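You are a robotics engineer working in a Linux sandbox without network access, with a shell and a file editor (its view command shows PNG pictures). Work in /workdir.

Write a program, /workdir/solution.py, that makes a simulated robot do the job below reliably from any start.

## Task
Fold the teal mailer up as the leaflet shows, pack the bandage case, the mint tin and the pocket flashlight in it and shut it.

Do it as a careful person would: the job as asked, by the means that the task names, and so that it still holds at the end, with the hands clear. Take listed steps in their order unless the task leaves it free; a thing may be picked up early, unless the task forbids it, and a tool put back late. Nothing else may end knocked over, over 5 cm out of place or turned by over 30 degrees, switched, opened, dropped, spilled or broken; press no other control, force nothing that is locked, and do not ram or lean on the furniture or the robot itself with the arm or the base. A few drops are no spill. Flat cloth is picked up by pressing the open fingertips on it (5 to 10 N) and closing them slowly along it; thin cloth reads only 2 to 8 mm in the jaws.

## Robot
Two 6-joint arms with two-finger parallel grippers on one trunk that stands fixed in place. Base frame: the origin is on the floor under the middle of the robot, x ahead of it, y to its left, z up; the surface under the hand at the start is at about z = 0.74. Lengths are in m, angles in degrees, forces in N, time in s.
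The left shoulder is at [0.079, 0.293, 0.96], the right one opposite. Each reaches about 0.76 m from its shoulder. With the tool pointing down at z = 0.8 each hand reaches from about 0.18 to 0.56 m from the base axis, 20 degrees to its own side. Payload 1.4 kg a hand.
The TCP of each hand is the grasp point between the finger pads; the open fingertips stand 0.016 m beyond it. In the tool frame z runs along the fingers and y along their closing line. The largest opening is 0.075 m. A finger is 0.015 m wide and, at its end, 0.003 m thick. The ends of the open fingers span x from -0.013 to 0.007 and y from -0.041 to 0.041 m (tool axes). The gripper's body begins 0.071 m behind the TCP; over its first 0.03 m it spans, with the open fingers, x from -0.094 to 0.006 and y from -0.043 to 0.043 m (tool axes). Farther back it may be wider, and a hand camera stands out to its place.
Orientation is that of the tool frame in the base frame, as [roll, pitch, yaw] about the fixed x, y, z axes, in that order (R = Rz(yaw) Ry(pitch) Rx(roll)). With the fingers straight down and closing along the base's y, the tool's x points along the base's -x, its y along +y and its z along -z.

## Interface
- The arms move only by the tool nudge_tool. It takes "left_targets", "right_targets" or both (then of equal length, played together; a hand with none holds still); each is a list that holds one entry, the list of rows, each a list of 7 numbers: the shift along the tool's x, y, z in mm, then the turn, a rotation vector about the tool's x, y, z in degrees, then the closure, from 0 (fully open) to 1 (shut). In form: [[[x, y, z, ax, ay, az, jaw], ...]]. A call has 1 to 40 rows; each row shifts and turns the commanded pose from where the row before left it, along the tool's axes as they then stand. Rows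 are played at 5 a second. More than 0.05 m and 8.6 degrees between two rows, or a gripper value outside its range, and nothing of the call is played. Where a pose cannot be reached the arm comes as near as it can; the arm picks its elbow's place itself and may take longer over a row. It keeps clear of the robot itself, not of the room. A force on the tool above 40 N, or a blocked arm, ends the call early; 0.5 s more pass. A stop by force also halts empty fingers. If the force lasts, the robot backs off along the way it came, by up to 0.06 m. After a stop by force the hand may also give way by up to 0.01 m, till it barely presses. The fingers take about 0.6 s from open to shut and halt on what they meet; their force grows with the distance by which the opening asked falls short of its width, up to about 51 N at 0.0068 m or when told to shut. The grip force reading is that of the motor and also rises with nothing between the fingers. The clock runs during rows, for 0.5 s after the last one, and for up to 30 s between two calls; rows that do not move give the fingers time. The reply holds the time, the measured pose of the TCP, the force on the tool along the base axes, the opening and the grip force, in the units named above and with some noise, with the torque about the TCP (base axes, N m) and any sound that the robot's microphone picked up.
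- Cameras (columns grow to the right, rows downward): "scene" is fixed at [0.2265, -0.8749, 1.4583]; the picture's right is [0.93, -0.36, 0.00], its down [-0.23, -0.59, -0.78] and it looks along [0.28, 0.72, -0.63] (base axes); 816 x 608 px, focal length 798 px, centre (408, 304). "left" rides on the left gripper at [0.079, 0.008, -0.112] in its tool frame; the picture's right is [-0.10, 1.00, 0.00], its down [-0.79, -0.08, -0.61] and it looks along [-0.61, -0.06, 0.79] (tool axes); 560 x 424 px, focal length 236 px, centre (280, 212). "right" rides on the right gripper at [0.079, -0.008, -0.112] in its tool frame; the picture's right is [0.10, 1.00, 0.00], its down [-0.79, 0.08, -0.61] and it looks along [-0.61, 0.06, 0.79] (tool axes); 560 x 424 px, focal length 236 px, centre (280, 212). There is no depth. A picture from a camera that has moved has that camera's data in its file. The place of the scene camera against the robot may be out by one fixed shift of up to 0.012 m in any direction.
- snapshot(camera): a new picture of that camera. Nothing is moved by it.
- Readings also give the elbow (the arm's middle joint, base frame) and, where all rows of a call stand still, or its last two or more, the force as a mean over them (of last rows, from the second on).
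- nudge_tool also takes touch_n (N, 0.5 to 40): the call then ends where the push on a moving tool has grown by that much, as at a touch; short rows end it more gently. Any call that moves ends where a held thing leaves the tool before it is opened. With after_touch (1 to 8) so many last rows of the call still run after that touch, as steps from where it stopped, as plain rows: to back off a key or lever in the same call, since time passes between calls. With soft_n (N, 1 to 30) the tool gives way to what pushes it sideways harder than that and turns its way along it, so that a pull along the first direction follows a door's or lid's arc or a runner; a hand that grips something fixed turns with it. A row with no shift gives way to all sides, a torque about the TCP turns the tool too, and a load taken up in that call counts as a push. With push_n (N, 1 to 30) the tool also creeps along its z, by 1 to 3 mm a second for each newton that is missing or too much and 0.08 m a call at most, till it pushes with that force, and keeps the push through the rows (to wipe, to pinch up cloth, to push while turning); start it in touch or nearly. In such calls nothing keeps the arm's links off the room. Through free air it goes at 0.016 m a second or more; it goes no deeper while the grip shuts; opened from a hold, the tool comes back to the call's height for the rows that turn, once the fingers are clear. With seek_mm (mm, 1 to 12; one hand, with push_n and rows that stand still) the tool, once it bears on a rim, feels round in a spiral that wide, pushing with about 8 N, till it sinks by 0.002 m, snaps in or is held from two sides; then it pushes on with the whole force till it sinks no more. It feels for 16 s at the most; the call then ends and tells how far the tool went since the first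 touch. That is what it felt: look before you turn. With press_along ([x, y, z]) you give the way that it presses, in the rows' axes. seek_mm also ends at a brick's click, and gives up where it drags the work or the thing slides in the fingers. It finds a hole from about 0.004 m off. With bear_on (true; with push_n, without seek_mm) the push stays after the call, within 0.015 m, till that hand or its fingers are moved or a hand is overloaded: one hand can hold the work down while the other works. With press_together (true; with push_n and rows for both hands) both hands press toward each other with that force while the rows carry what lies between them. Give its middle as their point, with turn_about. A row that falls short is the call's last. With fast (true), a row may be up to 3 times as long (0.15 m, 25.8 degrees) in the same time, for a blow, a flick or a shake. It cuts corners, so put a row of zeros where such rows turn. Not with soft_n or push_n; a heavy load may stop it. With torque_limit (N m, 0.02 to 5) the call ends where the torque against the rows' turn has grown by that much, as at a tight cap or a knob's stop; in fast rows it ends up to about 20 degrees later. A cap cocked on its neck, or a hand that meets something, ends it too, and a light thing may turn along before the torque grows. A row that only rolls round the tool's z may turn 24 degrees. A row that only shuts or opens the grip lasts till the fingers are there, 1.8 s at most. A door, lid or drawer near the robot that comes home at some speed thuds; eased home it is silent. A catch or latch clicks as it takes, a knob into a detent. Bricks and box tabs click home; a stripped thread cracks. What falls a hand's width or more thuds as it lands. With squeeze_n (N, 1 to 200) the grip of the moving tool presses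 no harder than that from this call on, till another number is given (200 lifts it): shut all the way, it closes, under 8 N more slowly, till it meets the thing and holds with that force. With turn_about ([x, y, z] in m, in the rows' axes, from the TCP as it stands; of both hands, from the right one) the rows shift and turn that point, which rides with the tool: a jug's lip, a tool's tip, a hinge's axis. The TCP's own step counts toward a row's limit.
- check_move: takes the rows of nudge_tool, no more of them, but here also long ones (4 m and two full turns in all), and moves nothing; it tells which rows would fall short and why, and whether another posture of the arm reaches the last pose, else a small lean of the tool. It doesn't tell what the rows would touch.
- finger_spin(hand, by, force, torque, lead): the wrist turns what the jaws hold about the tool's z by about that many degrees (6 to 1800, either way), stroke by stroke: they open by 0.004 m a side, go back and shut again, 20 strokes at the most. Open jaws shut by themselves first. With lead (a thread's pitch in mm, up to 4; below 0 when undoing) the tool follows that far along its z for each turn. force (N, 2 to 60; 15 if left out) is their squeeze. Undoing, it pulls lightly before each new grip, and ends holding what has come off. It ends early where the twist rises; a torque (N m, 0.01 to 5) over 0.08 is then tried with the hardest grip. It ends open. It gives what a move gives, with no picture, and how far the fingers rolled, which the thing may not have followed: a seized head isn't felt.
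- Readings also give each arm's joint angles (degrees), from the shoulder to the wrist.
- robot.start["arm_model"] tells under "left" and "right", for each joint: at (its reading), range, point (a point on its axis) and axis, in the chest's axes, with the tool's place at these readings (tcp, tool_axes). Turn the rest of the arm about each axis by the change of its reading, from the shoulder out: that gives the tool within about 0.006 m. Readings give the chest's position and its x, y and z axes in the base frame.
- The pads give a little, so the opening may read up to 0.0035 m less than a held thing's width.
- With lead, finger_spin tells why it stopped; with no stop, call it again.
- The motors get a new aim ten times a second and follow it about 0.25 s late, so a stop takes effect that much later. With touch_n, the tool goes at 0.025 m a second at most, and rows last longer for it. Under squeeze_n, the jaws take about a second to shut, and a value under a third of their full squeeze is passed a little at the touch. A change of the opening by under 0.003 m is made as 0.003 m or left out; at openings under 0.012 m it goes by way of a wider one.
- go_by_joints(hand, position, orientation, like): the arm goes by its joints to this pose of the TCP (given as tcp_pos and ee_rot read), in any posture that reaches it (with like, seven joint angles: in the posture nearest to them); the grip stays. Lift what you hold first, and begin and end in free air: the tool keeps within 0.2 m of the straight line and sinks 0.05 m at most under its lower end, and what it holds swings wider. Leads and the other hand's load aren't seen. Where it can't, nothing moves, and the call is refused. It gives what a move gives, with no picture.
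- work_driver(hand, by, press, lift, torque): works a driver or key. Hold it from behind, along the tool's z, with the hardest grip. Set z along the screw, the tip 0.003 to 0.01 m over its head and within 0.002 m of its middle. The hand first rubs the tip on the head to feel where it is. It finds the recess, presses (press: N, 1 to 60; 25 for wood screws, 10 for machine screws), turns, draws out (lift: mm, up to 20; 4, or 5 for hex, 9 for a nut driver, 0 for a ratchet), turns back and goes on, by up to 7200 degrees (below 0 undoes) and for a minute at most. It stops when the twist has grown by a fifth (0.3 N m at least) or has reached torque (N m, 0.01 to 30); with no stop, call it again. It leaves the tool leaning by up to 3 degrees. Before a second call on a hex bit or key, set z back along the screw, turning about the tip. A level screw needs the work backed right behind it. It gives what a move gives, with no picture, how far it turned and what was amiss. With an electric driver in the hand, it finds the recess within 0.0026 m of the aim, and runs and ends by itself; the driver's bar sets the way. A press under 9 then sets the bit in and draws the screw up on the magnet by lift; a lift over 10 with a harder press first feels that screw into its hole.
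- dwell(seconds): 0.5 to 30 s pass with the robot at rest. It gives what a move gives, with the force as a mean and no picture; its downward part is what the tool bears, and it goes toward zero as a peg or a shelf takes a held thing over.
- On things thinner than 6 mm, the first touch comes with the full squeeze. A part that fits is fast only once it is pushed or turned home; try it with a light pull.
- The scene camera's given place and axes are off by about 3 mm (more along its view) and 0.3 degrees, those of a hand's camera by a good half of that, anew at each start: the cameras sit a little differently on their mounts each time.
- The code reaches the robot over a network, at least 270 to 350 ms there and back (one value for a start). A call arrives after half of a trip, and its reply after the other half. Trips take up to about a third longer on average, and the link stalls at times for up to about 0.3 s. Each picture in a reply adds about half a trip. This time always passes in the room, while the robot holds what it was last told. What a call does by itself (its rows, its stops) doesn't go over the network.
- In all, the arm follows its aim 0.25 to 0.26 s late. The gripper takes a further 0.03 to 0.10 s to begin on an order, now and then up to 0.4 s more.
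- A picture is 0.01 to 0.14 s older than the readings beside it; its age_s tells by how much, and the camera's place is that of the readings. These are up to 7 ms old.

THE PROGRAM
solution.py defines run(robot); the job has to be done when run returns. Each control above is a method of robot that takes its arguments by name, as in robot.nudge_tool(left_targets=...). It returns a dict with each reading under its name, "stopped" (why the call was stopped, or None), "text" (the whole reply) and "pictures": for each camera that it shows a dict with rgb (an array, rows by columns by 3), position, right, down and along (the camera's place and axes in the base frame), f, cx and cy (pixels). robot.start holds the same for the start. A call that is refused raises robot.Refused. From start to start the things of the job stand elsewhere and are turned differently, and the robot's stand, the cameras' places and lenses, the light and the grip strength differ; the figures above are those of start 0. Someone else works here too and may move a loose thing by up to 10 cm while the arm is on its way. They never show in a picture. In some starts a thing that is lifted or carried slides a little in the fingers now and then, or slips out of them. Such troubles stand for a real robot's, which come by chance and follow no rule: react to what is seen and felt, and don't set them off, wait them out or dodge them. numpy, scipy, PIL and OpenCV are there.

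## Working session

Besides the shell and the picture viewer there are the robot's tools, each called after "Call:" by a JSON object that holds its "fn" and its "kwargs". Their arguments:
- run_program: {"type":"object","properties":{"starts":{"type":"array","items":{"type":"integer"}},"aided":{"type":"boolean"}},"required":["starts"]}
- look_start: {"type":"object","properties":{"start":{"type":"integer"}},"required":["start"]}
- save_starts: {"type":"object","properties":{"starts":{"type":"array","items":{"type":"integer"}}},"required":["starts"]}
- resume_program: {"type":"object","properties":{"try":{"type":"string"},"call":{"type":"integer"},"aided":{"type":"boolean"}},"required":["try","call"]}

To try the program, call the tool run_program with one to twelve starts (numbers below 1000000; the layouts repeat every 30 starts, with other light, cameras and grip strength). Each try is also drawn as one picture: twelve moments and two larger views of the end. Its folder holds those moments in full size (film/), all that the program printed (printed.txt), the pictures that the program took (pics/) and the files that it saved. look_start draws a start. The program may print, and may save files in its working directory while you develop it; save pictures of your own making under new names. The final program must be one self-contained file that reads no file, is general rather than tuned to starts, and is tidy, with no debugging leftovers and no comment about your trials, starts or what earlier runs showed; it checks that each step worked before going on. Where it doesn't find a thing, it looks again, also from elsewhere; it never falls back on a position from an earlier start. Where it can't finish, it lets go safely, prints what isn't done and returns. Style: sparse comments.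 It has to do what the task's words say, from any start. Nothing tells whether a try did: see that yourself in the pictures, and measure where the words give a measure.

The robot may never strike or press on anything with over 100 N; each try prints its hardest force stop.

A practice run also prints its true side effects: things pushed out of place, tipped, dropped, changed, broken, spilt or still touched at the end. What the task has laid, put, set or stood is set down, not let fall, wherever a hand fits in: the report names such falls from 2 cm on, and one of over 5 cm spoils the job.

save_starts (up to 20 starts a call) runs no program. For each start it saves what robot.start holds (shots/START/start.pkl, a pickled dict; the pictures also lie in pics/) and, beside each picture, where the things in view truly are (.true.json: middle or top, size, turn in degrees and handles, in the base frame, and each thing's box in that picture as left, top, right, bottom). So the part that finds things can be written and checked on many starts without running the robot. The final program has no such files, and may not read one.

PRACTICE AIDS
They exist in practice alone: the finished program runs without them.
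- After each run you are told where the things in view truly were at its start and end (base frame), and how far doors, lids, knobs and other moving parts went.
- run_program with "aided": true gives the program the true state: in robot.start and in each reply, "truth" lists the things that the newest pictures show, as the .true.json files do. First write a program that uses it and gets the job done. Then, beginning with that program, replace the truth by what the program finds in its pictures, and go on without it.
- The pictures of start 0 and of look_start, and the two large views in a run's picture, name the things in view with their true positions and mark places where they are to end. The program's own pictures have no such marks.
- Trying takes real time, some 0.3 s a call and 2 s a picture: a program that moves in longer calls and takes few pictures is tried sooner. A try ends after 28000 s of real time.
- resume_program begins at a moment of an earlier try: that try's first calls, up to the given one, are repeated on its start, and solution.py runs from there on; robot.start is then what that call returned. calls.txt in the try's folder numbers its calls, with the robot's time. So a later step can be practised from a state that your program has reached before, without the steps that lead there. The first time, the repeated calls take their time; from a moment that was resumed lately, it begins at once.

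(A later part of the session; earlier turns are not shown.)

Call:
{"fn": "run_program", "kwargs": {"starts": [61,67,68,71,72,73,74,75,77,78,80,100], "aided": true}}

```text
start 61: the program ran to its end; ended at 935 s after 490 calls; force stops 0; side effects: none; picture: runs/112_start61/film.png
truly, at the start (base frame, m): teal mailer middle [0.314, 0.168, 0.741], turned -92.0 degrees; bandage case middle [0.294, 0.521, 0.748], turned -12.0 degrees; teal mailer inside top [0.318, 0.167, 0.743], turned -92.0 degrees; mint tin middle [0.484, 0.387, 0.748], turned -33.0 degrees; pocket flashlight middle [0.208, -0.18, 0.748], turned 30.0 degrees; teal mailer right outer wall middle [0.308, 0.029, 0.741], turned to 0.0 degrees (shut 90.0, open 0.0); teal mailer right wall top middle [0.306, -0.01, 0.741], turned to 0.0 degrees (shut 90.0, open 0.0); teal mailer right front ear middle [0.213, 0.044, 0.741], turned to -0.0 degrees (shut 90.0, open 0.0); teal mailer right inner wall middle [0.305, -0.048, 0.741], turned to 0.0 degrees (shut 90.0, open 0.0); teal mailer right back ear middle [0.404, 0.036, 0.741], turned to 0.0 degrees (shut 90.0, open 0.0); teal mailer front wall middle [0.217, 0.172, 0.741], turned to 0.0 degrees (shut 90.0, open 0.0); teal mailer left inner wall middle [0.323, 0.383, 0.741], turned to 0.0 degrees (shut 90.0, open 0.0); teal mailer left wall top middle [0.322, 0.345, 0.741], turned to 0.0 degrees (shut 90.0, open 0.0); teal mailer back wall middle [0.411, 0.163, 0.741], turned to -0.0 degrees (shut 90.0, open 0.0); teal mailer left outer wall middle [0.32, 0.306, 0.741], turned to 0.0 degrees (shut 90.0, open 0.0); teal mailer left front ear middle [0.224, 0.299, 0.741], turned to -0.0 degrees (shut 90.0, open 0.0)
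truly, at the end (base frame, m): teal mailer right wall top middle [0.393, -0.092, 0.813], turned to 89.8 degrees (shut 90.0, open 0.0); teal mailer left wall top middle [0.432, 0.104, 0.813], turned to 89.3 degrees (shut 90.0, open 0.0); teal mailer right outer wall middle [0.392, -0.095, 0.777], turned to 89.6 degrees (shut 90.0, open 0.0); teal mailer right lid wing middle [0.395, -0.084, 0.784], turned to 90.3 degrees (shut 90.0, open 0.0); teal mailer right inner wall middle [0.393, -0.088, 0.778], turned to 89.6 degrees (shut 90.0, open 0.0); teal mailer left outer wall middle [0.433, 0.108, 0.777], turned to 89.6 degrees (shut 90.0, open 0.0); teal mailer left lid wing middle [0.432, 0.096, 0.784], turned to 90.0 degrees (shut 90.0, open 0.0); teal mailer left inner wall middle [0.431, 0.101, 0.778], turned to 90.1 degrees (shut 90.0, open 0.0); teal mailer front wall middle [0.352, 0.018, 0.777], turned to 89.3 degrees (shut 90.0, open 0.0); teal mailer tuck flap middle [0.355, 0.018, 0.776], turned to 88.4 degrees (shut 90.0, open 0.0); teal mailer lid middle [0.413, 0.006, 0.81], turned to 91.2 degrees (shut 90.0, open 0.0); leaflet middle [0.739, -0.274, 0.873], turned -97.0 degrees
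truly, parts that move: teal mailer right outer wall turns from 90 (shut) to 0 (open) degrees: 0 at the start, 0 to 90.4 on the way, 89.6 at the end; teal mailer right wall top turns from 90 (shut) to 0 (open) degrees: 0 at the start, -0.6 to 91.1 on the way, 89.8 at the end; teal mailer right front ear turns from 90 (shut) to 0 (open) degrees: -0 at the start, -78.9 to 166.5 on the way, 89.6 at the end; teal mailer right inner wall turns from 90 (shut) to 0 (open) degrees: 0 at the start, 0 to 138.9 on the way, 89.6 at the end; teal mailer right back ear turns from 90 (shut) to 0 (open) degrees: 0 at the start, 0 to 172 on the way, 89.5 at the end; teal mailer front wall turns from 90 (shut) to 0 (open) degrees: 0 at the start, 0 to 161.7 on the way, 89.3 at the end; teal mailer left inner wall turns from 90 (shut) to 0 (open) degrees: 0 at the start, 0 to 139.4 on the way, 90.1 at the end; teal mailer left wall top turns from 90 (shut) to 0 (open) degrees: 0 at the start, -0.6 to 90.8 on the way, 89.3 at the end

start 67: the program ran to its end; ended at 914 s after 461 calls; force stops 0; side effects: none; picture: runs/112_start67/film.png
truly, at the start (base frame, m): teal mailer middle [0.424, -0.033, 0.741], turned -69.0 degrees; bandage case middle [0.312, 0.435, 0.748], turned 86.0 degrees; teal mailer inside top [0.428, -0.032, 0.743], turned -69.0 degrees; mint tin middle [0.419, 0.291, 0.748], turned 43.0 degrees; pocket flashlight middle [0.359, -0.303, 0.748], turned 53.0 degrees; teal mailer front wall middle [0.334, -0.069, 0.741], turned to 0.0 degrees (shut 90.0, open 0.0); teal mailer right front ear middle [0.381, -0.187, 0.741], turned to -0.0 degrees (shut 90.0, open 0.0); teal mailer left inner wall middle [0.345, 0.168, 0.741], turned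 to 0.0 degrees (shut 90.0, open 0.0); teal mailer left wall top middle [0.359, 0.132, 0.741], turned to 0.0 degrees (shut 90.0, open 0.0); teal mailer left front ear middle [0.288, 0.051, 0.741], turned to -0.0 degrees (shut 90.0, open 0.0); teal mailer left outer wall middle [0.373, 0.096, 0.741], turned to 0.0 degrees (shut 90.0, open 0.0); teal mailer right outer wall middle [0.475, -0.163, 0.741], turned to 0.0 degrees (shut 90.0, open 0.0); teal mailer right wall top middle [0.489, -0.199, 0.741], turned to 0.0 degrees (shut 90.0, open 0.0); teal mailer left back ear middle [0.466, 0.12, 0.741], turned to 0.0 degrees (shut 90.0, open 0.0); teal mailer right inner wall middle [0.503, -0.235, 0.741], turned to 0.0 degrees (shut 90.0, open 0.0); teal mailer back wall middle [0.514, 0.002, 0.741], turned to -0.0 degrees (shut 90.0, open 0.0)
truly, at the end (base frame, m): teal mailer right wall top middle [0.411, -0.109, 0.813], turned to 88.8 degrees (shut 90.0, open 0.0); teal mailer left wall top middle [0.464, 0.085, 0.813], turned to 83.2 degrees (shut 90.0, open 0.0); teal mailer right outer wall middle [0.41, -0.112, 0.777], turned to 89.6 degrees (shut 90.0, open 0.0); teal mailer right lid wing middle [0.414, -0.101, 0.784], turned to 89.4 degrees (shut 90.0, open 0.0); teal mailer right inner wall middle [0.412, -0.105, 0.778], turned to 90.6 degrees (shut 90.0, open 0.0); teal mailer left outer wall middle [0.465, 0.088, 0.777], turned to 89.7 degrees (shut 90.0, open 0.0); teal mailer left lid wing middle [0.463, 0.076, 0.784], turned to 90.7 degrees (shut 90.0, open 0.0); teal mailer left inner wall middle [0.463, 0.081, 0.778], turned to 96.2 degrees (shut 90.0, open 0.0); teal mailer front wall middle [0.378, 0.004, 0.777], turned to 89.3 degrees (shut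 90.0, open 0.0); teal mailer tuck flap middle [0.381, 0.004, 0.776], turned to 88.5 degrees (shut 90.0, open 0.0); teal mailer lid middle [0.438, -0.012, 0.81], turned to 91.2 degrees (shut 90.0, open 0.0); teal mailer back wall middle [0.496, -0.028, 0.777], turned to 91.0 degrees (shut 90.0, open 0.0)
truly, parts that move: teal mailer front wall turns from 90 (shut) to 0 (open) degrees: 0 at the start, 0 to 161.6 on the way, 89.3 at the end; teal mailer right front ear turns from 90 (shut) to 0 (open) degrees: -0 at the start, -78.9 to 162.4 on the way, 89.6 at the end; teal mailer left inner wall turns from 90 (shut) to 0 (open) degrees: 0 at the start, 0 to 138.7 on the way, 96.2 at the end; teal mailer left wall top turns from 90 (shut) to 0 (open) degrees: 0 at the start, -0.5 to 85.3 on the way, 83.2 at the end; teal mailer left front ear turns from 90 (shut) to 0 (open) degrees: -0 at the start, -78.9 to 166.7 on the way, 89.8 at the end; teal mailer left outer wall turns from 90 (shut) to 0 (open) degrees: 0 at the start, 0 to 90.5 on the way, 89.7 at the end; teal mailer right outer wall turns from 90 (shut) to 0 (open) degrees: 0 at the start, 0 to 90.4 on the way, 89.6 at the end; teal mailer right wall top turns from 90 (shut) to 0 (open) degrees: 0 at the start, -0.4 to 90.8 on the way, 88.8 at the end

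start 68: the program ran to its end; ended at 994 s after 507 calls; force stops 0; side effects: none; picture: runs/112_start68/film.png
truly, at the start (base frame, m): teal mailer middle [0.32, 0.07, 0.741], turned -96.0 degrees; bandage case middle [0.322, 0.437, 0.748], turned 51.0 degrees; teal mailer inside top [0.324, 0.07, 0.743], turned -96.0 degrees; mint tin middle [0.483, 0.277, 0.748], turned 130.0 degrees; pocket flashlight middle [0.311, -0.382, 0.748], turned 20.0 degrees; teal mailer right outer wall middle [0.305, -0.068, 0.741], turned to 0.0 degrees (shut 90.0, open 0.0); teal mailer right wall top middle [0.301, -0.106, 0.741], turned to 0.0 degrees (shut 90.0, open 0.0); teal mailer right front ear middle [0.212, -0.046, 0.741], turned to -0.0 degrees (shut 90.0, open 0.0); teal mailer right inner wall middle [0.297, -0.144, 0.741], turned to 0.0 degrees (shut 90.0, open 0.0); teal mailer right back ear middle [0.402, -0.067, 0.741], turned to 0.0 degrees (shut 90.0, open 0.0); teal mailer front wall middle [0.224, 0.081, 0.741], turned to 0.0 degrees (shut 90.0, open 0.0); teal mailer left wall top middle [0.339, 0.247, 0.741], turned to 0.0 degrees (shut 90.0, open 0.0); teal mailer left outer wall middle [0.335, 0.209, 0.741], turned to 0.0 degrees (shut 90.0, open 0.0); teal mailer left inner wall middle [0.343, 0.285, 0.741], turned to 0.0 degrees (shut 90.0, open 0.0); teal mailer left front ear middle [0.239, 0.208, 0.741], turned to -0.0 degrees (shut 90.0, open 0.0); teal mailer back wall middle [0.417, 0.06, 0.741], turned to -0.0 degrees (shut 90.0, open 0.0)
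truly, at the end (base frame, m): teal mailer right wall top middle [0.409, -0.088, 0.813], turned to 84.6 degrees (shut 90.0, open 0.0); teal mailer left wall top middle [0.44, 0.11, 0.813], turned to 82.8 degrees (shut 90.0, open 0.0); teal mailer right outer wall middle [0.408, -0.092, 0.777], turned to 89.6 degrees (shut 90.0, open 0.0); teal mailer right lid wing middle [0.411, -0.081, 0.784], turned to 89.5 degrees (shut 90.0, open 0.0); teal mailer right inner wall middle [0.41, -0.085, 0.778], turned to 94.8 degrees (shut 90.0, open 0.0); teal mailer left outer wall middle [0.44, 0.113, 0.777], turned to 89.7 degrees (shut 90.0, open 0.0); teal mailer left lid wing middle [0.44, 0.102, 0.784], turned to 89.2 degrees (shut 90.0, open 0.0); teal mailer left inner wall middle [0.439, 0.106, 0.778], turned to 96.6 degrees (shut 90.0, open 0.0); teal mailer front wall middle [0.363, 0.02, 0.777], turned to 89.3 degrees (shut 90.0, open 0.0); teal mailer tuck flap middle [0.366, 0.02, 0.776], turned to 88.5 degrees (shut 90.0, open 0.0); teal mailer lid middle [0.425, 0.011, 0.81], turned to 91.1 degrees (shut 90.0, open 0.0); leaflet middle [0.715, -0.307, 0.873], turned -99.0 degrees
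truly, parts that move: teal mailer right outer wall turns from 90 (shut) to 0 (open) degrees: 0 at the start, 0 to 90.7 on the way, 89.6 at the end; teal mailer right wall top turns from 90 (shut) to 0 (open) degrees: 0 at the start, -0.6 to 86.3 on the way, 84.6 at the end; teal mailer right front ear turns from 90 (shut) to 0 (open) degrees: -0 at the start, -78.9 to 167.2 on the way, 89.6 at the end; teal mailer right inner wall turns from 90 (shut) to 0 (open) degrees: 0 at the start, 0 to 139.1 on the way, 94.8 at the end; teal mailer right back ear turns from 90 (shut) to 0 (open) degrees: 0 at the start, 0 to 172 on the way, 89.6 at the end; teal mailer front wall turns from 90 (shut) to 0 (open) degrees: 0 at the start, 0 to 161.8 on the way, 89.3 at the end; teal mailer left wall top turns from 90 (shut) to 0 (open) degrees: 0 at the start, -0.6 to 85.2 on the way, 82.8 at the end; teal mailer left outer wall turns from 90 (shut) to 0 (open) degrees: 0 at the start, -0.1 to 90.5 on the way, 89.7 at the end

start 71: the program ran to its end; ended at 902 s after 460 calls; force stops 0; side effects: none; picture: runs/112_start71/film.png
truly, at the start (base frame, m): teal mailer middle [0.38, -0.153, 0.741], turned -81.0 degrees; bandage case middle [0.432, 0.12, 0.748], turned 114.0 degrees; teal mailer inside top [0.384, -0.153, 0.743], turned -81.0 degrees; mint tin middle [0.314, 0.229, 0.748], turned -112.0 degrees; pocket flashlight middle [0.44, -0.47, 0.748], turned 130.0 degrees; teal mailer left inner wall middle [0.347, 0.06, 0.741], turned to 0.0 degrees (shut 90.0, open 0.0); teal mailer left wall top middle [0.353, 0.023, 0.741], turned to 0.0 degrees (shut 90.0, open 0.0); teal mailer left front ear middle [0.266, -0.042, 0.741], turned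 to -0.0 degrees (shut 90.0, open 0.0); teal mailer left outer wall middle [0.359, -0.016, 0.741], turned to 0.0 degrees (shut 90.0, open 0.0); teal mailer right front ear middle [0.306, -0.294, 0.741], turned to -0.0 degrees (shut 90.0, open 0.0); teal mailer front wall middle [0.285, -0.168, 0.741], turned to 0.0 degrees (shut 90.0, open 0.0); teal mailer right outer wall middle [0.402, -0.29, 0.741], turned to 0.0 degrees (shut 90.0, open 0.0); teal mailer right wall top middle [0.408, -0.329, 0.741], turned to 0.0 degrees (shut 90.0, open 0.0); teal mailer left back ear middle [0.455, -0.012, 0.741], turned to 0.0 degrees (shut 90.0, open 0.0); teal mailer right inner wall middle [0.414, -0.367, 0.741], turned to 0.0 degrees (shut 90.0, open 0.0); teal mailer right back ear middle [0.495, -0.264, 0.741], turned to 0.0 degrees (shut 90.0, open 0.0)
truly, at the end (base frame, m): teal mailer right wall top middle [0.405, -0.09, 0.813], turned to 88.5 degrees (shut 90.0, open 0.0); teal mailer left wall top middle [0.443, 0.107, 0.813], turned to 86.0 degrees (shut 90.0, open 0.0); teal mailer right outer wall middle [0.404, -0.093, 0.777], turned to 89.6 degrees (shut 90.0, open 0.0); teal mailer right lid wing middle [0.407, -0.082, 0.784], turned to 89.6 degrees (shut 90.0, open 0.0); teal mailer right inner wall middle [0.405, -0.086, 0.778], turned to 90.9 degrees (shut 90.0, open 0.0); teal mailer left outer wall middle [0.444, 0.11, 0.777], turned to 89.6 degrees (shut 90.0, open 0.0); teal mailer left lid wing middle [0.443, 0.098, 0.784], turned to 90.0 degrees (shut 90.0, open 0.0); teal mailer left inner wall middle [0.443, 0.103, 0.778], turned to 93.4 degrees (shut 90.0, open 0.0); teal mailer front wall middle [0.363, 0.02, 0.777], turned to 89.3 degrees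 (shut 90.0, open 0.0); teal mailer tuck flap middle [0.366, 0.02, 0.776], turned to 88.4 degrees (shut 90.0, open 0.0); teal mailer lid middle [0.424, 0.008, 0.81], turned to 91.2 degrees (shut 90.0, open 0.0); teal mailer back wall middle [0.484, -0.004, 0.777], turned to 91.0 degrees (shut 90.0, open 0.0); leaflet middle [0.662, -0.503, 0.873], turned -84.0 degrees
truly, parts that move: teal mailer left inner wall turns from 90 (shut) to 0 (open) degrees: 0 at the start, 0 to 139.3 on the way, 93.4 at the end; teal mailer left wall top turns from 90 (shut) to 0 (open) degrees: 0 at the start, -0.6 to 87.8 on the way, 86 at the end; teal mailer left front ear turns from 90 (shut) to 0 (open) degrees: -0 at the start, -78.9 to 166.8 on the way, 89.6 at the end; teal mailer left outer wall turns from 90 (shut) to 0 (open) degrees: 0 at the start, 0 to 90.5 on the way, 89.6 at the end; teal mailer right front ear turns from 90 (shut) to 0 (open) degrees: -0 at the start, -78.9 to 166.5 on the way, 89.6 at the end; teal mailer front wall turns from 90 (shut) to 0 (open) degrees: 0 at the start, 0 to 161.6 on the way, 89.3 at the end; teal mailer right outer wall turns from 90 (shut) to 0 (open) degrees: 0 at the start, 0 to 90.5 on the way, 89.6 at the end; teal mailer right wall top turns from 90 (shut) to 0 (open) degrees: 0 at the start, -0.7 to 90.3 on the way, 88.5 at the end

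start 72: the program ran to its end; ended at 900 s after 464 calls; force stops 0; side effects: none; picture: runs/112_start72/film.png
truly, at the start (base frame, m): teal mailer middle [0.463, 0.092, 0.741], turned -58.0 degrees; bandage case middle [0.353, 0.376, 0.748], turned -152.0 degrees; teal mailer inside top [0.466, 0.094, 0.743], turned -58.0 degrees; mint tin middle [0.234, 0.157, 0.748], turned -46.0 degrees; pocket flashlight middle [0.365, -0.304, 0.748], turned 95.0 degrees; teal mailer left inner wall middle [0.349, 0.275, 0.741], turned to 0.0 degrees (shut 90.0, open 0.0); teal mailer left wall top middle [0.369, 0.243, 0.741], turned to 0.0 degrees (shut 90.0, open 0.0); teal mailer left outer wall middle [0.39, 0.21, 0.741], turned to 0.0 degrees (shut 90.0, open 0.0); teal mailer left front ear middle [0.314, 0.15, 0.741], turned to -0.0 degrees (shut 90.0, open 0.0); teal mailer right front ear middle [0.449, -0.067, 0.741], turned to -0.0 degrees (shut 90.0, open 0.0); teal mailer front wall middle [0.381, 0.041, 0.741], turned to 0.0 degrees (shut 90.0, open 0.0); teal mailer left back ear middle [0.477, 0.251, 0.741], turned to 0.0 degrees (shut 90.0, open 0.0); teal mailer right outer wall middle [0.536, -0.026, 0.741], turned to 0.0 degrees (shut 90.0, open 0.0); teal mailer right wall top middle [0.557, -0.059, 0.741], turned to 0.0 degrees (shut 90.0, open 0.0); teal mailer right inner wall middle [0.577, -0.092, 0.741], turned to 0.0 degrees (shut 90.0, open 0.0); teal mailer left lid wing middle [0.564, 0.294, 0.741], turned to 0.0 degrees (shut 90.0, open 0.0)
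truly, at the end (base frame, m): teal mailer right wall top middle [0.405, -0.09, 0.813], turned to 89.2 degrees (shut 90.0, open 0.0); teal mailer left wall top middle [0.446, 0.106, 0.813], turned to 88.2 degrees (shut 90.0, open 0.0); teal mailer right outer wall middle [0.405, -0.093, 0.777], turned to 89.6 degrees (shut 90.0, open 0.0); teal mailer right lid wing middle [0.408, -0.082, 0.784], turned to 89.5 degrees (shut 90.0, open 0.0); teal mailer right inner wall middle [0.406, -0.086, 0.778], turned to 90.2 degrees (shut 90.0, open 0.0); teal mailer left outer wall middle [0.447, 0.11, 0.777], turned to 89.6 degrees (shut 90.0, open 0.0); teal mailer left lid wing middle [0.446, 0.099, 0.784], turned to 89.4 degrees (shut 90.0, open 0.0); teal mailer left inner wall middle [0.445, 0.103, 0.778], turned to 91.2 degrees (shut 90.0, open 0.0); teal mailer front wall middle [0.365, 0.021, 0.777], turned to 89.3 degrees (shut 90.0, open 0.0); teal mailer tuck flap middle [0.368, 0.02, 0.776], turned to 88.6 degrees (shut 90.0, open 0.0); teal mailer lid middle [0.426, 0.008, 0.81], turned to 91.1 degrees (shut 90.0, open 0.0); teal mailer back wall middle [0.485, -0.004, 0.777], turned to 91.0 degrees (shut 90.0, open 0.0); leaflet middle [0.702, -0.389, 0.873], turned -106.0 degrees
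truly, parts that move: teal mailer left inner wall turns from 90 (shut) to 0 (open) degrees: 0 at the start, 0 to 139 on the way, 91.2 at the end; teal mailer left wall top turns from 90 (shut) to 0 (open) degrees: 0 at the start, -0.4 to 90.6 on the way, 88.2 at the end; teal mailer left outer wall turns from 90 (shut) to 0 (open) degrees: 0 at the start, -0.1 to 90.6 on the way, 89.6 at the end; teal mailer left front ear turns from 90 (shut) to 0 (open) degrees: -0 at the start, -78.9 to 166.7 on the way, 89.6 at the end; teal mailer right front ear turns from 90 (shut) to 0 (open) degrees: -0 at the start, -78.9 to 166.4 on the way, 89.6 at the end; teal mailer front wall turns from 90 (shut) to 0 (open) degrees: 0 at the start, 0 to 161.7 on the way, 89.3 at the end; teal mailer left back ear turns from 90 (shut) to 0 (open) degrees: 0 at the start, 0 to 172 on the way, 89.5 at the end; teal mailer right outer wall turns from 90 (shut) to 0 (open) degrees: 0 at the start, 0 to 90.4 on the way, 89.6 at the end

start 73: the program ran to its end; ended at 877 s after 448 calls; force stops 0; side effects: none; picture: runs/112_start73/film.png
truly, at the start (base frame, m): teal mailer middle [0.365, -0.04, 0.741], turned -100.0 degrees; bandage case middle [0.551, 0.211, 0.748], turned 127.0 degrees; teal mailer inside top [0.369, -0.041, 0.743], turned -100.0 degrees; mint tin middle [0.372, 0.32, 0.748], turned 88.0 degrees; pocket flashlight middle [0.433, -0.426, 0.748], turned 49.0 degrees; teal mailer right outer wall middle [0.34, -0.177, 0.741], turned to 0.0 degrees (shut 90.0, open 0.0); teal mailer right wall top middle [0.333, -0.215, 0.741], turned to 0.0 degrees (shut 90.0, open 0.0); teal mailer left inner wall middle [0.403, 0.172, 0.741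], turned to 0.0 degrees (shut 90.0, open 0.0); teal mailer left wall top middle [0.397, 0.135, 0.741], turned to 0.0 degrees (shut 90.0, open 0.0); teal mailer right back ear middle [0.436, -0.183, 0.741], turned to 0.0 degrees (shut 90.0, open 0.0); teal mailer right inner wall middle [0.326, -0.253, 0.741], turned to 0.0 degrees (shut 90.0, open 0.0); teal mailer left outer wall middle [0.39, 0.097, 0.741], turned to 0.0 degrees (shut 90.0, open 0.0); teal mailer left front ear middle [0.293, 0.102, 0.741], turned to -0.0 degrees (shut 90.0, open 0.0); teal mailer right front ear middle [0.248, -0.149, 0.741], turned to -0.0 degrees (shut 90.0, open 0.0); teal mailer back wall middle [0.46, -0.058, 0.741], turned to -0.0 degrees (shut 90.0, open 0.0); teal mailer left back ear middle [0.482, 0.068, 0.741], turned to 0.0 degrees (shut 90.0, open 0.0)
truly, at the end (base frame, m): teal mailer right wall top middle [0.413, -0.087, 0.813], turned to 86.5 degrees (shut 90.0, open 0.0); teal mailer left wall top middle [0.448, 0.111, 0.813], turned to 87.7 degrees (shut 90.0, open 0.0); teal mailer right outer wall middle [0.412, -0.09, 0.777], turned to 89.6 degrees (shut 90.0, open 0.0); teal mailer right lid wing middle [0.415, -0.079, 0.784], turned to 89.4 degrees (shut 90.0, open 0.0); teal mailer right inner wall middle [0.414, -0.083, 0.778], turned to 92.9 degrees (shut 90.0, open 0.0); teal mailer left outer wall middle [0.448, 0.114, 0.777], turned to 89.6 degrees (shut 90.0, open 0.0); teal mailer left lid wing middle [0.447, 0.102, 0.784], turned to 90.3 degrees (shut 90.0, open 0.0); teal mailer left inner wall middle [0.447, 0.107, 0.778], turned to 91.7 degrees (shut 90.0, open 0.0); teal mailer front wall middle [0.369, 0.023, 0.777], turned to 89.3 degrees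 (shut 90.0, open 0.0); teal mailer tuck flap middle [0.372, 0.022, 0.776], turned to 88.4 degrees (shut 90.0, open 0.0); teal mailer lid middle [0.431, 0.012, 0.81], turned to 91.2 degrees (shut 90.0, open 0.0)
truly, parts that move: teal mailer right outer wall turns from 90 (shut) to 0 (open) degrees: 0 at the start, 0 to 90.4 on the way, 89.6 at the end; teal mailer right wall top turns from 90 (shut) to 0 (open) degrees: 0 at the start, -0.7 to 87.9 on the way, 86.5 at the end; teal mailer left inner wall turns from 90 (shut) to 0 (open) degrees: 0 at the start, 0 to 139.3 on the way, 91.7 at the end; teal mailer left wall top turns from 90 (shut) to 0 (open) degrees: 0 at the start, -0.4 to 89.5 on the way, 87.7 at the end; teal mailer right back ear turns from 90 (shut) to 0 (open) degrees: 0 at the start, 0 to 172 on the way, 89.6 at the end; teal mailer right inner wall turns from 90 (shut) to 0 (open) degrees: 0 at the start, 0 to 138.6 on the way, 92.9 at the end; teal mailer left outer wall turns from 90 (shut) to 0 (open) degrees: 0 at the start, 0 to 90.5 on the way, 89.6 at the end; teal mailer left front ear turns from 90 (shut) to 0 (open) degrees: -0 at the start, -78.9 to 163.1 on the way, 89.6 at the end

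start 74: the program ran to its end; ended at 1047 s after 572 calls; force stops 0; side effects: none; picture: runs/112_start74/film.png
truly, at the start (base frame, m): teal mailer middle [0.365, -0.061, 0.741], turned -24.0 degrees; bandage case middle [0.253, 0.18, 0.748], turned 106.0 degrees; teal mailer inside top [0.367, -0.058, 0.743], turned -24.0 degrees; mint tin middle [0.587, 0.286, 0.748], turned 30.0 degrees; pocket flashlight middle [0.373, -0.407, 0.748], turned 131.0 degrees; teal mailer left lid wing middle [0.336, 0.163, 0.741], turned to 0.0 degrees (shut 90.0, open 0.0); teal mailer left back ear middle [0.288, 0.078, 0.741], turned to 0.0 degrees (shut 90.0, open 0.0); teal mailer front wall middle [0.326, -0.149, 0.741], turned to 0.0 degrees (shut 90.0, open 0.0); teal mailer lid middle [0.444, 0.114, 0.741], turned to -0.0 degrees (shut 90.0, open 0.0); teal mailer left front ear middle [0.21, -0.096, 0.741], turned to -0.0 degrees (shut 90.0, open 0.0); teal mailer back wall middle [0.405, 0.027, 0.741], turned to -0.0 degrees (shut 90.0, open 0.0); teal mailer left outer wall middle [0.239, -0.004, 0.741], turned to -0.0 degrees (shut 90.0, open 0.0); teal mailer left wall top middle [0.203, 0.012, 0.741], turned to -0.0 degrees (shut 90.0, open 0.0); teal mailer right front ear middle [0.443, -0.201, 0.741], turned to -0.0 degrees (shut 90.0, open 0.0); teal mailer left inner wall middle [0.168, 0.027, 0.741], turned to -0.0 degrees (shut 90.0, open 0.0); teal mailer tuck flap middle [0.482, 0.198, 0.741], turned to -0.0 degrees (shut 90.0, open 0.0)
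truly, at the end (base frame, m): teal mailer middle [0.48, -0.014, 0.741], turned -105.0 degrees; bandage case middle [0.47, -0.02, 0.751], turned 163.0 degrees; mint tin middle [0.485, 0.035, 0.751], turned -15.0 degrees; teal mailer right wall top middle [0.455, -0.11, 0.813], turned to 85.7 degrees (shut 90.0, open 0.0); teal mailer right lid wing middle [0.453, -0.102, 0.8], turned to 89.6 degrees (shut 90.0, open 0.0); teal mailer right outer wall middle [0.454, -0.114, 0.777], turned to 89.6 degrees (shut 90.0, open 0.0); teal mailer left wall top middle [0.506, 0.083, 0.813], turned to 88.2 degrees (shut 90.0, open 0.0); teal mailer left lid wing middle [0.5, 0.077, 0.8], turned to 89.5 degrees (shut 90.0, open 0.0); teal mailer left outer wall middle [0.507, 0.087, 0.777], turned to 89.6 degrees (shut 90.0, open 0.0); teal mailer tuck flap middle [0.425, 0.001, 0.808], turned to 100.5 degrees (shut 90.0, open 0.0); teal mailer front wall middle [0.421, 0.002, 0.777], turned to 90.0 degrees (shut 90.0, open 0.0); teal mailer lid middle [0.483, -0.014, 0.826], turned to 76.3 degrees (shut 90.0, open 0.0); teal mailer back wall middle [0.54, -0.029, 0.777], turned to 90.4 degrees (shut 90.0, open 0.0)
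truly, parts that move: teal mailer left lid wing turns from 90 (shut) to 0 (open) degrees: 0 at the start, -3.7 to 172 on the way, 89.5 at the end; teal mailer left back ear turns from 90 (shut) to 0 (open) degrees: 0 at the start, 0 to 172 on the way, 89.5 at the end; teal mailer front wall turns from 90 (shut) to 0 (open) degrees: 0 at the start, 0 to 161.6 on the way, 90 at the end; teal mailer lid turns from 90 (shut) to 0 (open) degrees: -0 at the start, -1.4 to 76.3 on the way, 76.3 at the end; teal mailer left front ear turns from 90 (shut) to 0 (open) degrees: -0 at the start, -78.9 to 166.7 on the way, 89.7 at the end; teal mailer back wall turns from 90 (shut) to 0 (open) degrees: -0 at the start, -0 to 92.2 on the way, 90.4 at the end; teal mailer left outer wall turns from 90 (shut) to 0 (open) degrees: -0 at the start, -0 to 90.5 on the way, 89.6 at the end; teal mailer left wall top turns from 90 (shut) to 0 (open) degrees: -0 at the start, -0.6 to 90.3 on the way, 88.2 at the end

start 75: the program ran to its end; ended at 850 s after 440 calls; force stops 0; side effects: none; picture: runs/112_start75/film.png
truly, at the start (base frame, m): teal mailer middle [0.349, -0.078, 0.741], turned -81.0 degrees; bandage case middle [0.231, 0.338, 0.748], turned -106.0 degrees; teal mailer inside top [0.353, -0.078, 0.743], turned -81.0 degrees; mint tin middle [0.432, 0.21, 0.748], turned 176.0 degrees; pocket flashlight middle [0.467, -0.408, 0.748], turned -164.0 degrees; teal mailer right outer wall middle [0.37, -0.216, 0.741], turned to 0.0 degrees (shut 90.0, open 0.0); teal mailer right wall top middle [0.376, -0.254, 0.741], turned to 0.0 degrees (shut 90.0, open 0.0); teal mailer right front ear middle [0.274, -0.219, 0.741], turned to -0.0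 degrees (shut 90.0, open 0.0); teal mailer right back ear middle [0.463, -0.19, 0.741], turned to 0.0 degrees (shut 90.0, open 0.0); teal mailer right inner wall middle [0.382, -0.292, 0.741], turned to 0.0 degrees (shut 90.0, open 0.0); teal mailer front wall middle [0.254, -0.093, 0.741], turned to 0.0 degrees (shut 90.0, open 0.0); teal mailer back wall middle [0.445, -0.064, 0.741], turned to -0.0 degrees (shut 90.0, open 0.0); teal mailer left front ear middle [0.236, 0.033, 0.741], turned to -0.0 degrees (shut 90.0, open 0.0); teal mailer left wall top middle [0.323, 0.097, 0.741], turned to 0.0 degrees (shut 90.0, open 0.0); teal mailer left inner wall middle [0.317, 0.135, 0.741], turned to 0.0 degrees (shut 90.0, open 0.0); teal mailer left outer wall middle [0.329, 0.059, 0.741], turned to 0.0 degrees (shut 90.0, open 0.0)
truly, at the end (base frame, m): teal mailer right wall top middle [0.407, -0.092, 0.813], turned to 85.4 degrees (shut 90.0, open 0.0); teal mailer left wall top middle [0.441, 0.106, 0.813], turned to 88.9 degrees (shut 90.0, open 0.0); teal mailer right outer wall middle [0.407, -0.095, 0.777], turned to 89.6 degrees (shut 90.0, open 0.0); teal mailer right lid wing middle [0.409, -0.084, 0.784], turned to 89.4 degrees (shut 90.0, open 0.0); teal mailer right inner wall middle [0.408, -0.088, 0.778], turned to 94.0 degrees (shut 90.0, open 0.0); teal mailer left outer wall middle [0.442, 0.109, 0.777], turned to 89.6 degrees (shut 90.0, open 0.0); teal mailer left lid wing middle [0.441, 0.098, 0.784], turned to 89.2 degrees (shut 90.0, open 0.0); teal mailer left inner wall middle [0.441, 0.102, 0.778], turned to 90.6 degrees (shut 90.0, open 0.0); teal mailer front wall middle [0.363, 0.018, 0.777], turned to 89.3 degrees (shut 90.0,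 open 0.0); teal mailer tuck flap middle [0.366, 0.017, 0.776], turned to 88.5 degrees (shut 90.0, open 0.0); teal mailer lid middle [0.425, 0.007, 0.81], turned to 91.2 degrees (shut 90.0, open 0.0); leaflet middle [0.748, -0.37, 0.873], turned -96.0 degrees
truly, parts that move: teal mailer right outer wall turns from 90 (shut) to 0 (open) degrees: 0 at the start, 0 to 90.4 on the way, 89.6 at the end; teal mailer right wall top turns from 90 (shut) to 0 (open) degrees: 0 at the start, -0.5 to 87.1 on the way, 85.4 at the end; teal mailer right front ear turns from 90 (shut) to 0 (open) degrees: -0 at the start, -78.9 to 166.1 on the way, 89.6 at the end; teal mailer right back ear turns from 90 (shut) to 0 (open) degrees: 0 at the start, 0 to 172 on the way, 89.6 at the end; teal mailer right inner wall turns from 90 (shut) to 0 (open) degrees: 0 at the start, 0 to 138.9 on the way, 94 at the end; teal mailer front wall turns from 90 (shut) to 0 (open) degrees: 0 at the start, 0 to 161.6 on the way, 89.3 at the end; teal mailer back wall turns from 90 (shut) to 0 (open) degrees: -0 at the start, -0 to 92.2 on the way, 91.1 at the end; teal mailer left front ear turns from 90 (shut) to 0 (open) degrees: -0 at the start, -78.9 to 162.7 on the way, 89.6 at the end

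start 77: the program ran to its end; ended at 921 s after 469 calls; force stops 0; side effects: none; picture: runs/112_start77/film.png
truly, at the start (base frame, m): teal mailer middle [0.301, -0.085, 0.741], turned -105.0 degrees; bandage case middle [0.503, 0.219, 0.748], turned -159.0 degrees; teal mailer inside top [0.305, -0.086, 0.743], turned -105.0 degrees; mint tin middle [0.547, 0.08, 0.748], turned -148.0 degrees; pocket flashlight middle [0.403, -0.35, 0.748], turned 120.0 degrees; teal mailer right back ear middle [0.36, -0.233, 0.741], turned to 0.0 degrees (shut 90.0, open 0.0); teal mailer back wall middle [0.395, -0.11, 0.741], turned to -0.0 degrees (shut 90.0, open 0.0); teal mailer right outer wall middle [0.265, -0.219, 0.741], turned to 0.0 degrees (shut 90.0, open 0.0); teal mailer right wall top middle [0.255, -0.257, 0.741], turned to 0.0 degrees (shut 90.0, open 0.0); teal mailer right lid wing middle [0.456, -0.25, 0.741], turned to 0.0 degrees (shut 90.0, open 0.0); teal mailer lid middle [0.487, -0.135, 0.741], turned to -0.0 degrees (shut 90.0, open 0.0); teal mailer right inner wall middle [0.245, -0.294, 0.741], turned to 0.0 degrees (shut 90.0, open 0.0); teal mailer left inner wall middle [0.357, 0.124, 0.741], turned to 0.0 degrees (shut 90.0, open 0.0); teal mailer left wall top middle [0.347, 0.087, 0.741], turned to 0.0 degrees (shut 90.0, open 0.0); teal mailer left outer wall middle [0.337, 0.049, 0.741], turned to 0.0 degrees (shut 90.0, open 0.0); teal mailer right front ear middle [0.175, -0.183, 0.741], turned to -0.0 degrees (shut 90.0, open 0.0)
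truly, at the end (base frame, m): teal mailer right wall top middle [0.399, -0.089, 0.813], turned to 88.3 degrees (shut 90.0, open 0.0); teal mailer right outer wall middle [0.398, -0.092, 0.777], turned to 89.6 degrees (shut 90.0, open 0.0); teal mailer left wall top middle [0.444, 0.106, 0.813], turned to 88.8 degrees (shut 90.0, open 0.0); teal mailer right lid wing middle [0.402, -0.081, 0.784], turned to 90.8 degrees (shut 90.0, open 0.0); teal mailer right inner wall middle [0.4, -0.085, 0.778], turned to 91.1 degrees (shut 90.0, open 0.0); teal mailer left outer wall middle [0.444, 0.109, 0.777], turned to 89.6 degrees (shut 90.0, open 0.0); teal mailer left lid wing middle [0.443, 0.097, 0.784], turned to 91.2 degrees (shut 90.0, open 0.0); teal mailer left inner wall middle [0.443, 0.102, 0.778], turned to 90.6 degrees (shut 90.0, open 0.0); teal mailer front wall middle [0.361, 0.022, 0.777], turned to 89.3 degrees (shut 90.0, open 0.0); teal mailer tuck flap middle [0.364, 0.022, 0.776], turned to 88.4 degrees (shut 90.0, open 0.0); teal mailer lid middle [0.421, 0.008, 0.81], turned to 91.2 degrees (shut 90.0, open 0.0); teal mailer back wall middle [0.48, -0.005, 0.777], turned to 91.0 degrees (shut 90.0, open 0.0)
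truly, parts that move: teal mailer right back ear turns from 90 (shut) to 0 (open) degrees: 0 at the start, 0 to 172 on the way, 89.5 at the end; teal mailer back wall turns from 90 (shut) to 0 (open) degrees: -0 at the start, -0 to 91.1 on the way, 91 at the end; teal mailer right outer wall turns from 90 (shut) to 0 (open) degrees: 0 at the start, -0.1 to 90.5 on the way, 89.6 at the end; teal mailer right wall top turns from 90 (shut) to 0 (open) degrees: 0 at the start, -0.5 to 91.6 on the way, 88.3 at the end; teal mailer right lid wing turns from 90 (shut) to 0 (open) degrees: 0 at the start, 0 to 172 on the way, 90.8 at the end; teal mailer lid turns from 90 (shut) to 0 (open) degrees: -0 at the start, -1.9 to 91.2 on the way, 91.2 at the end; teal mailer right inner wall turns from 90 (shut) to 0 (open) degrees: 0 at the start, 0 to 136.1 on the way, 91.1 at the end; teal mailer left inner wall turns from 90 (shut) to 0 (open) degrees: 0 at the start, 0 to 138.6 on the way, 90.6 at the end

start 78: the program ran to its end; ended at 943 s after 490 calls; force stops 0; side effects: none; picture: runs/112_start78/film.png
truly, at the start (base frame, m): teal mailer middle [0.314, 0.005, 0.741], turned -106.0 degrees; bandage case middle [0.613, 0.145, 0.748], turned -18.0 degrees; teal mailer inside top [0.317, 0.004, 0.743], turned -106.0 degrees; mint tin middle [0.484, 0.246, 0.748], turned -55.0 degrees; pocket flashlight middle [0.341, -0.399, 0.748], turned -174.0 degrees; teal mailer left wall top middle [0.364, 0.176, 0.741], turned to 0.0 degrees (shut 90.0, open 0.0); teal mailer left outer wall middle [0.353, 0.139, 0.741], turned to 0.0 degrees (shut 90.0, open 0.0); teal mailer left inner wall middle [0.374, 0.213, 0.741], turned to 0.0 degrees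 (shut 90.0, open 0.0); teal mailer left back ear middle [0.441, 0.101, 0.741], turned to 0.0 degrees (shut 90.0, open 0.0); teal mailer left front ear middle [0.258, 0.154, 0.741], turned to -0.0 degrees (shut 90.0, open 0.0); teal mailer right outer wall middle [0.275, -0.128, 0.741], turned to 0.0 degrees (shut 90.0, open 0.0); teal mailer right wall top middle [0.264, -0.166, 0.741], turned to 0.0 degrees (shut 90.0, open 0.0); teal mailer right front ear middle [0.186, -0.09, 0.741], turned to -0.0 degrees (shut 90.0, open 0.0); teal mailer back wall middle [0.407, -0.022, 0.741], turned to -0.0 degrees (shut 90.0, open 0.0); teal mailer front wall middle [0.221, 0.032, 0.741], turned to 0.0 degrees (shut 90.0, open 0.0); teal mailer left lid wing middle [0.532, 0.065, 0.741], turned to 0.0 degrees (shut 90.0, open 0.0)
truly, at the end (base frame, m): teal mailer right wall top middle [0.405, -0.095, 0.813], turned to 83.8 degrees (shut 90.0, open 0.0); teal mailer right outer wall middle [0.405, -0.099, 0.777], turned to 89.6 degrees (shut 90.0, open 0.0); teal mailer left wall top middle [0.44, 0.102, 0.813], turned to 87.7 degrees (shut 90.0, open 0.0); teal mailer right lid wing middle [0.408, -0.088, 0.784], turned to 89.6 degrees (shut 90.0, open 0.0); teal mailer right inner wall middle [0.406, -0.092, 0.778], turned to 95.6 degrees (shut 90.0, open 0.0); teal mailer left outer wall middle [0.441, 0.105, 0.777], turned to 89.6 degrees (shut 90.0, open 0.0); teal mailer left lid wing middle [0.44, 0.093, 0.784], turned to 90.7 degrees (shut 90.0, open 0.0); teal mailer left inner wall middle [0.439, 0.098, 0.778], turned to 91.7 degrees (shut 90.0, open 0.0); teal mailer front wall middle [0.362, 0.014, 0.777], turned to 89.3 degrees (shut 90.0, open 0.0);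 teal mailer tuck flap middle [0.365, 0.014, 0.776], turned to 88.5 degrees (shut 90.0, open 0.0); teal mailer lid middle [0.423, 0.003, 0.81], turned to 91.2 degrees (shut 90.0, open 0.0)
truly, parts that move: teal mailer left wall top turns from 90 (shut) to 0 (open) degrees: 0 at the start, -0.4 to 90 on the way, 87.7 at the end; teal mailer left outer wall turns from 90 (shut) to 0 (open) degrees: 0 at the start, 0 to 90.5 on the way, 89.6 at the end; teal mailer left inner wall turns from 90 (shut) to 0 (open) degrees: 0 at the start, 0 to 138.8 on the way, 91.7 at the end; teal mailer left back ear turns from 90 (shut) to 0 (open) degrees: 0 at the start, 0 to 172 on the way, 89.5 at the end; teal mailer left front ear turns from 90 (shut) to 0 (open) degrees: -0 at the start, -78.9 to 166 on the way, 89.6 at the end; teal mailer right outer wall turns from 90 (shut) to 0 (open) degrees: 0 at the start, -0.2 to 90.4 on the way, 89.6 at the end; teal mailer right wall top turns from 90 (shut) to 0 (open) degrees: 0 at the start, -0.6 to 85.7 on the way, 83.8 at the end; teal mailer right front ear turns from 90 (shut) to 0 (open) degrees: -0 at the start, -78.9 to 166.3 on the way, 89.6 at the end

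start 80: the program ran to its end; ended at 1009 s after 487 calls; force stops 0; side effects: none; picture: runs/112_start80/film.png
truly, at the start (base frame, m): teal mailer middle [0.428, 0.069, 0.741], turned -97.0 degrees; bandage case middle [0.682, 0.339, 0.748], turned 76.0 degrees; teal mailer inside top [0.432, 0.068, 0.743], turned -97.0 degrees; mint tin middle [0.543, 0.363, 0.748], turned -99.0 degrees; pocket flashlight middle [0.572, -0.325, 0.748], turned 107.0 degrees; teal mailer left front ear middle [0.35, 0.207, 0.741], turned to -0.0 degrees (shut 90.0, open 0.0); teal mailer right front ear middle [0.317, -0.046, 0.741], turned to -0.0 degrees (shut 90.0, open 0.0); teal mailer right wall top middle [0.405, -0.108, 0.741], turned to 0.0 degrees (shut 90.0, open 0.0); teal mailer right inner wall middle [0.4, -0.146, 0.741], turned to 0.0 degrees (shut 90.0, open 0.0); teal mailer right outer wall middle [0.41, -0.069, 0.741], turned to 0.0 degrees (shut 90.0, open 0.0); teal mailer left outer wall middle [0.446, 0.206, 0.741], turned to 0.0 degrees (shut 90.0, open 0.0); teal mailer left wall top middle [0.451, 0.245, 0.741], turned to 0.0 degrees (shut 90.0, open 0.0); teal mailer left inner wall middle [0.456, 0.283, 0.741], turned to 0.0 degrees (shut 90.0, open 0.0); teal mailer front wall middle [0.332, 0.081, 0.741], turned to 0.0 degrees (shut 90.0, open 0.0); teal mailer right back ear middle [0.506, -0.07, 0.741], turned to 0.0 degrees (shut 90.0, open 0.0); teal mailer left back ear middle [0.54, 0.183, 0.741], turned to 0.0 degrees (shut 90.0, open 0.0)
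truly, at the end (base frame, m): teal mailer right wall top middle [0.401, -0.096, 0.813], turned to 88.6 degrees (shut 90.0, open 0.0); teal mailer left wall top middle [0.443, 0.1, 0.813], turned to 88.1 degrees (shut 90.0, open 0.0); teal mailer right outer wall middle [0.4, -0.099, 0.777], turned to 89.6 degrees (shut 90.0, open 0.0); teal mailer right lid wing middle [0.404, -0.089, 0.784], turned to 89.2 degrees (shut 90.0, open 0.0); teal mailer right inner wall middle [0.402, -0.092, 0.778], turned to 90.8 degrees (shut 90.0, open 0.0); teal mailer left outer wall middle [0.444, 0.103, 0.777], turned to 89.6 degrees (shut 90.0, open 0.0); teal mailer left lid wing middle [0.442, 0.091, 0.784], turned to 90.5 degrees (shut 90.0, open 0.0); teal mailer left inner wall middle [0.442, 0.096, 0.778], turned to 91.3 degrees (shut 90.0, open 0.0); teal mailer front wall middle [0.361, 0.015, 0.777], turned to 89.3 degrees (shut 90.0, open 0.0); teal mailer tuck flap middle [0.364, 0.014, 0.776], turned to 88.5 degrees (shut 90.0, open 0.0); teal mailer lid middle [0.422, 0.002, 0.81], turned to 91.1 degrees (shut 90.0, open 0.0)
truly, parts that move: teal mailer left front ear turns from 90 (shut) to 0 (open) degrees: -0 at the start, -78.9 to 166.5 on the way, 89.6 at the end; teal mailer right front ear turns from 90 (shut) to 0 (open) degrees: -0 at the start, -78.9 to 166 on the way, 89.6 at the end; teal mailer right wall top turns from 90 (shut) to 0 (open) degrees: 0 at the start, -0.6 to 91.1 on the way, 88.6 at the end; teal mailer right inner wall turns from 90 (shut) to 0 (open) degrees: 0 at the start, 0 to 136.9 on the way, 90.8 at the end; teal mailer right outer wall turns from 90 (shut) to 0 (open) degrees: 0 at the start, 0 to 90.4 on the way, 89.6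 at the end; teal mailer left outer wall turns from 90 (shut) to 0 (open) degrees: 0 at the start, 0 to 90.6 on the way, 89.6 at the end; teal mailer left wall top turns from 90 (shut) to 0 (open) degrees: 0 at the start, -0.7 to 89.9 on the way, 88.1 at the end; teal mailer left inner wall turns from 90 (shut) to 0 (open) degrees: 0 at the start, 0 to 139.3 on the way, 91.3 at the end

start 100: the program ran to its end; ended at 903 s after 473 calls; force stops 0; side effects: none; picture: runs/112_start100/film.png
truly, at the start (base frame, m): teal mailer middle [0.427, 0.116, 0.741], turned -111.0 degrees; bandage case middle [0.37, 0.473, 0.748], turned -119.0 degrees; teal mailer inside top [0.431, 0.115, 0.743], turned -111.0 degrees; mint tin middle [0.718, 0.216, 0.748], turned 22.0 degrees; pocket flashlight middle [0.33, -0.221, 0.748], turned -108.0 degrees; teal mailer left front ear middle [0.384, 0.27, 0.741], turned to -0.0 degrees (shut 90.0, open 0.0); teal mailer right front ear middle [0.292, 0.031, 0.741], turned to -0.0 degrees (shut 90.0, open 0.0); teal mailer right inner wall middle [0.35, -0.085, 0.741], turned to 0.0 degrees (shut 90.0, open 0.0); teal mailer right wall top middle [0.363, -0.05, 0.741], turned to 0.0 degrees (shut 90.0, open 0.0); teal mailer left outer wall middle [0.477, 0.246, 0.741], turned to 0.0 degrees (shut 90.0, open 0.0); teal mailer right outer wall middle [0.377, -0.013, 0.741], turned to 0.0 degrees (shut 90.0, open 0.0); teal mailer left wall top middle [0.491, 0.282, 0.741], turned to 0.0 degrees (shut 90.0, open 0.0); teal mailer front wall middle [0.337, 0.151, 0.741], turned to 0.0 degrees (shut 90.0, open 0.0); teal mailer left inner wall middle [0.505, 0.318, 0.741], turned to 0.0 degrees (shut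 90.0, open 0.0); teal mailer left back ear middle [0.562, 0.201, 0.741], turned to 0.0 degrees (shut 90.0, open 0.0); teal mailer right back ear middle [0.471, -0.037, 0.741], turned to 0.0 degrees (shut 90.0, open 0.0)
truly, at the end (base frame, m): teal mailer right wall top middle [0.41, -0.093, 0.813], turned to 88.7 degrees (shut 90.0, open 0.0); teal mailer left wall top middle [0.444, 0.105, 0.813], turned to 88.1 degrees (shut 90.0, open 0.0); teal mailer right outer wall middle [0.41, -0.096, 0.777], turned to 89.6 degrees (shut 90.0, open 0.0); teal mailer right lid wing middle [0.413, -0.085, 0.784], turned to 89.2 degrees (shut 90.0, open 0.0); teal mailer right inner wall middle [0.411, -0.089, 0.778], turned to 90.7 degrees (shut 90.0, open 0.0); teal mailer left outer wall middle [0.445, 0.108, 0.777], turned to 89.6 degrees (shut 90.0, open 0.0); teal mailer left lid wing middle [0.444, 0.097, 0.784], turned to 89.3 degrees (shut 90.0, open 0.0); teal mailer left inner wall middle [0.443, 0.101, 0.778], turned to 91.3 degrees (shut 90.0, open 0.0); teal mailer front wall middle [0.366, 0.016, 0.777], turned to 89.3 degrees (shut 90.0, open 0.0); teal mailer tuck flap middle [0.369, 0.016, 0.776], turned to 88.5 degrees (shut 90.0, open 0.0); teal mailer lid middle [0.427, 0.006, 0.81], turned to 91.1 degrees (shut 90.0, open 0.0); leaflet middle [0.752, -0.269, 0.873], turned -110.0 degrees
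truly, parts that move: teal mailer left front ear turns from 90 (shut) to 0 (open) degrees: -0 at the start, -78.9 to 163.3 on the way, 89.6 at the end; teal mailer right front ear turns from 90 (shut) to 0 (open) degrees: -0 at the start, -78.9 to 165.2 on the way, 89.6 at the end; teal mailer right inner wall turns from 90 (shut) to 0 (open) degrees: 0 at the start, 0 to 137.8 on the way, 90.7 at the end; teal mailer right wall top turns from 90 (shut) to 0 (open) degrees: 0 at the start, 0 to 90.4 on the way, 88.7 at the end; teal mailer left outer wall turns from 90 (shut) to 0 (open) degrees: 0 at the start, 0 to 90.5 on the way, 89.6 at the end; teal mailer right outer wall turns from 90 (shut) to 0 (open) degrees: 0 at the start, 0 to 90.4 on the way, 89.6 at the end; teal mailer left wall top turns from 90 (shut) to 0 (open) degrees: 0 at the start, -0.6 to 90.4 on the way, 88.1 at the end; teal mailer front wall turns from 90 (shut) to 0 (open) degrees: 0 at the start, 0 to 161.6 on the way, 89.3 at the end
```

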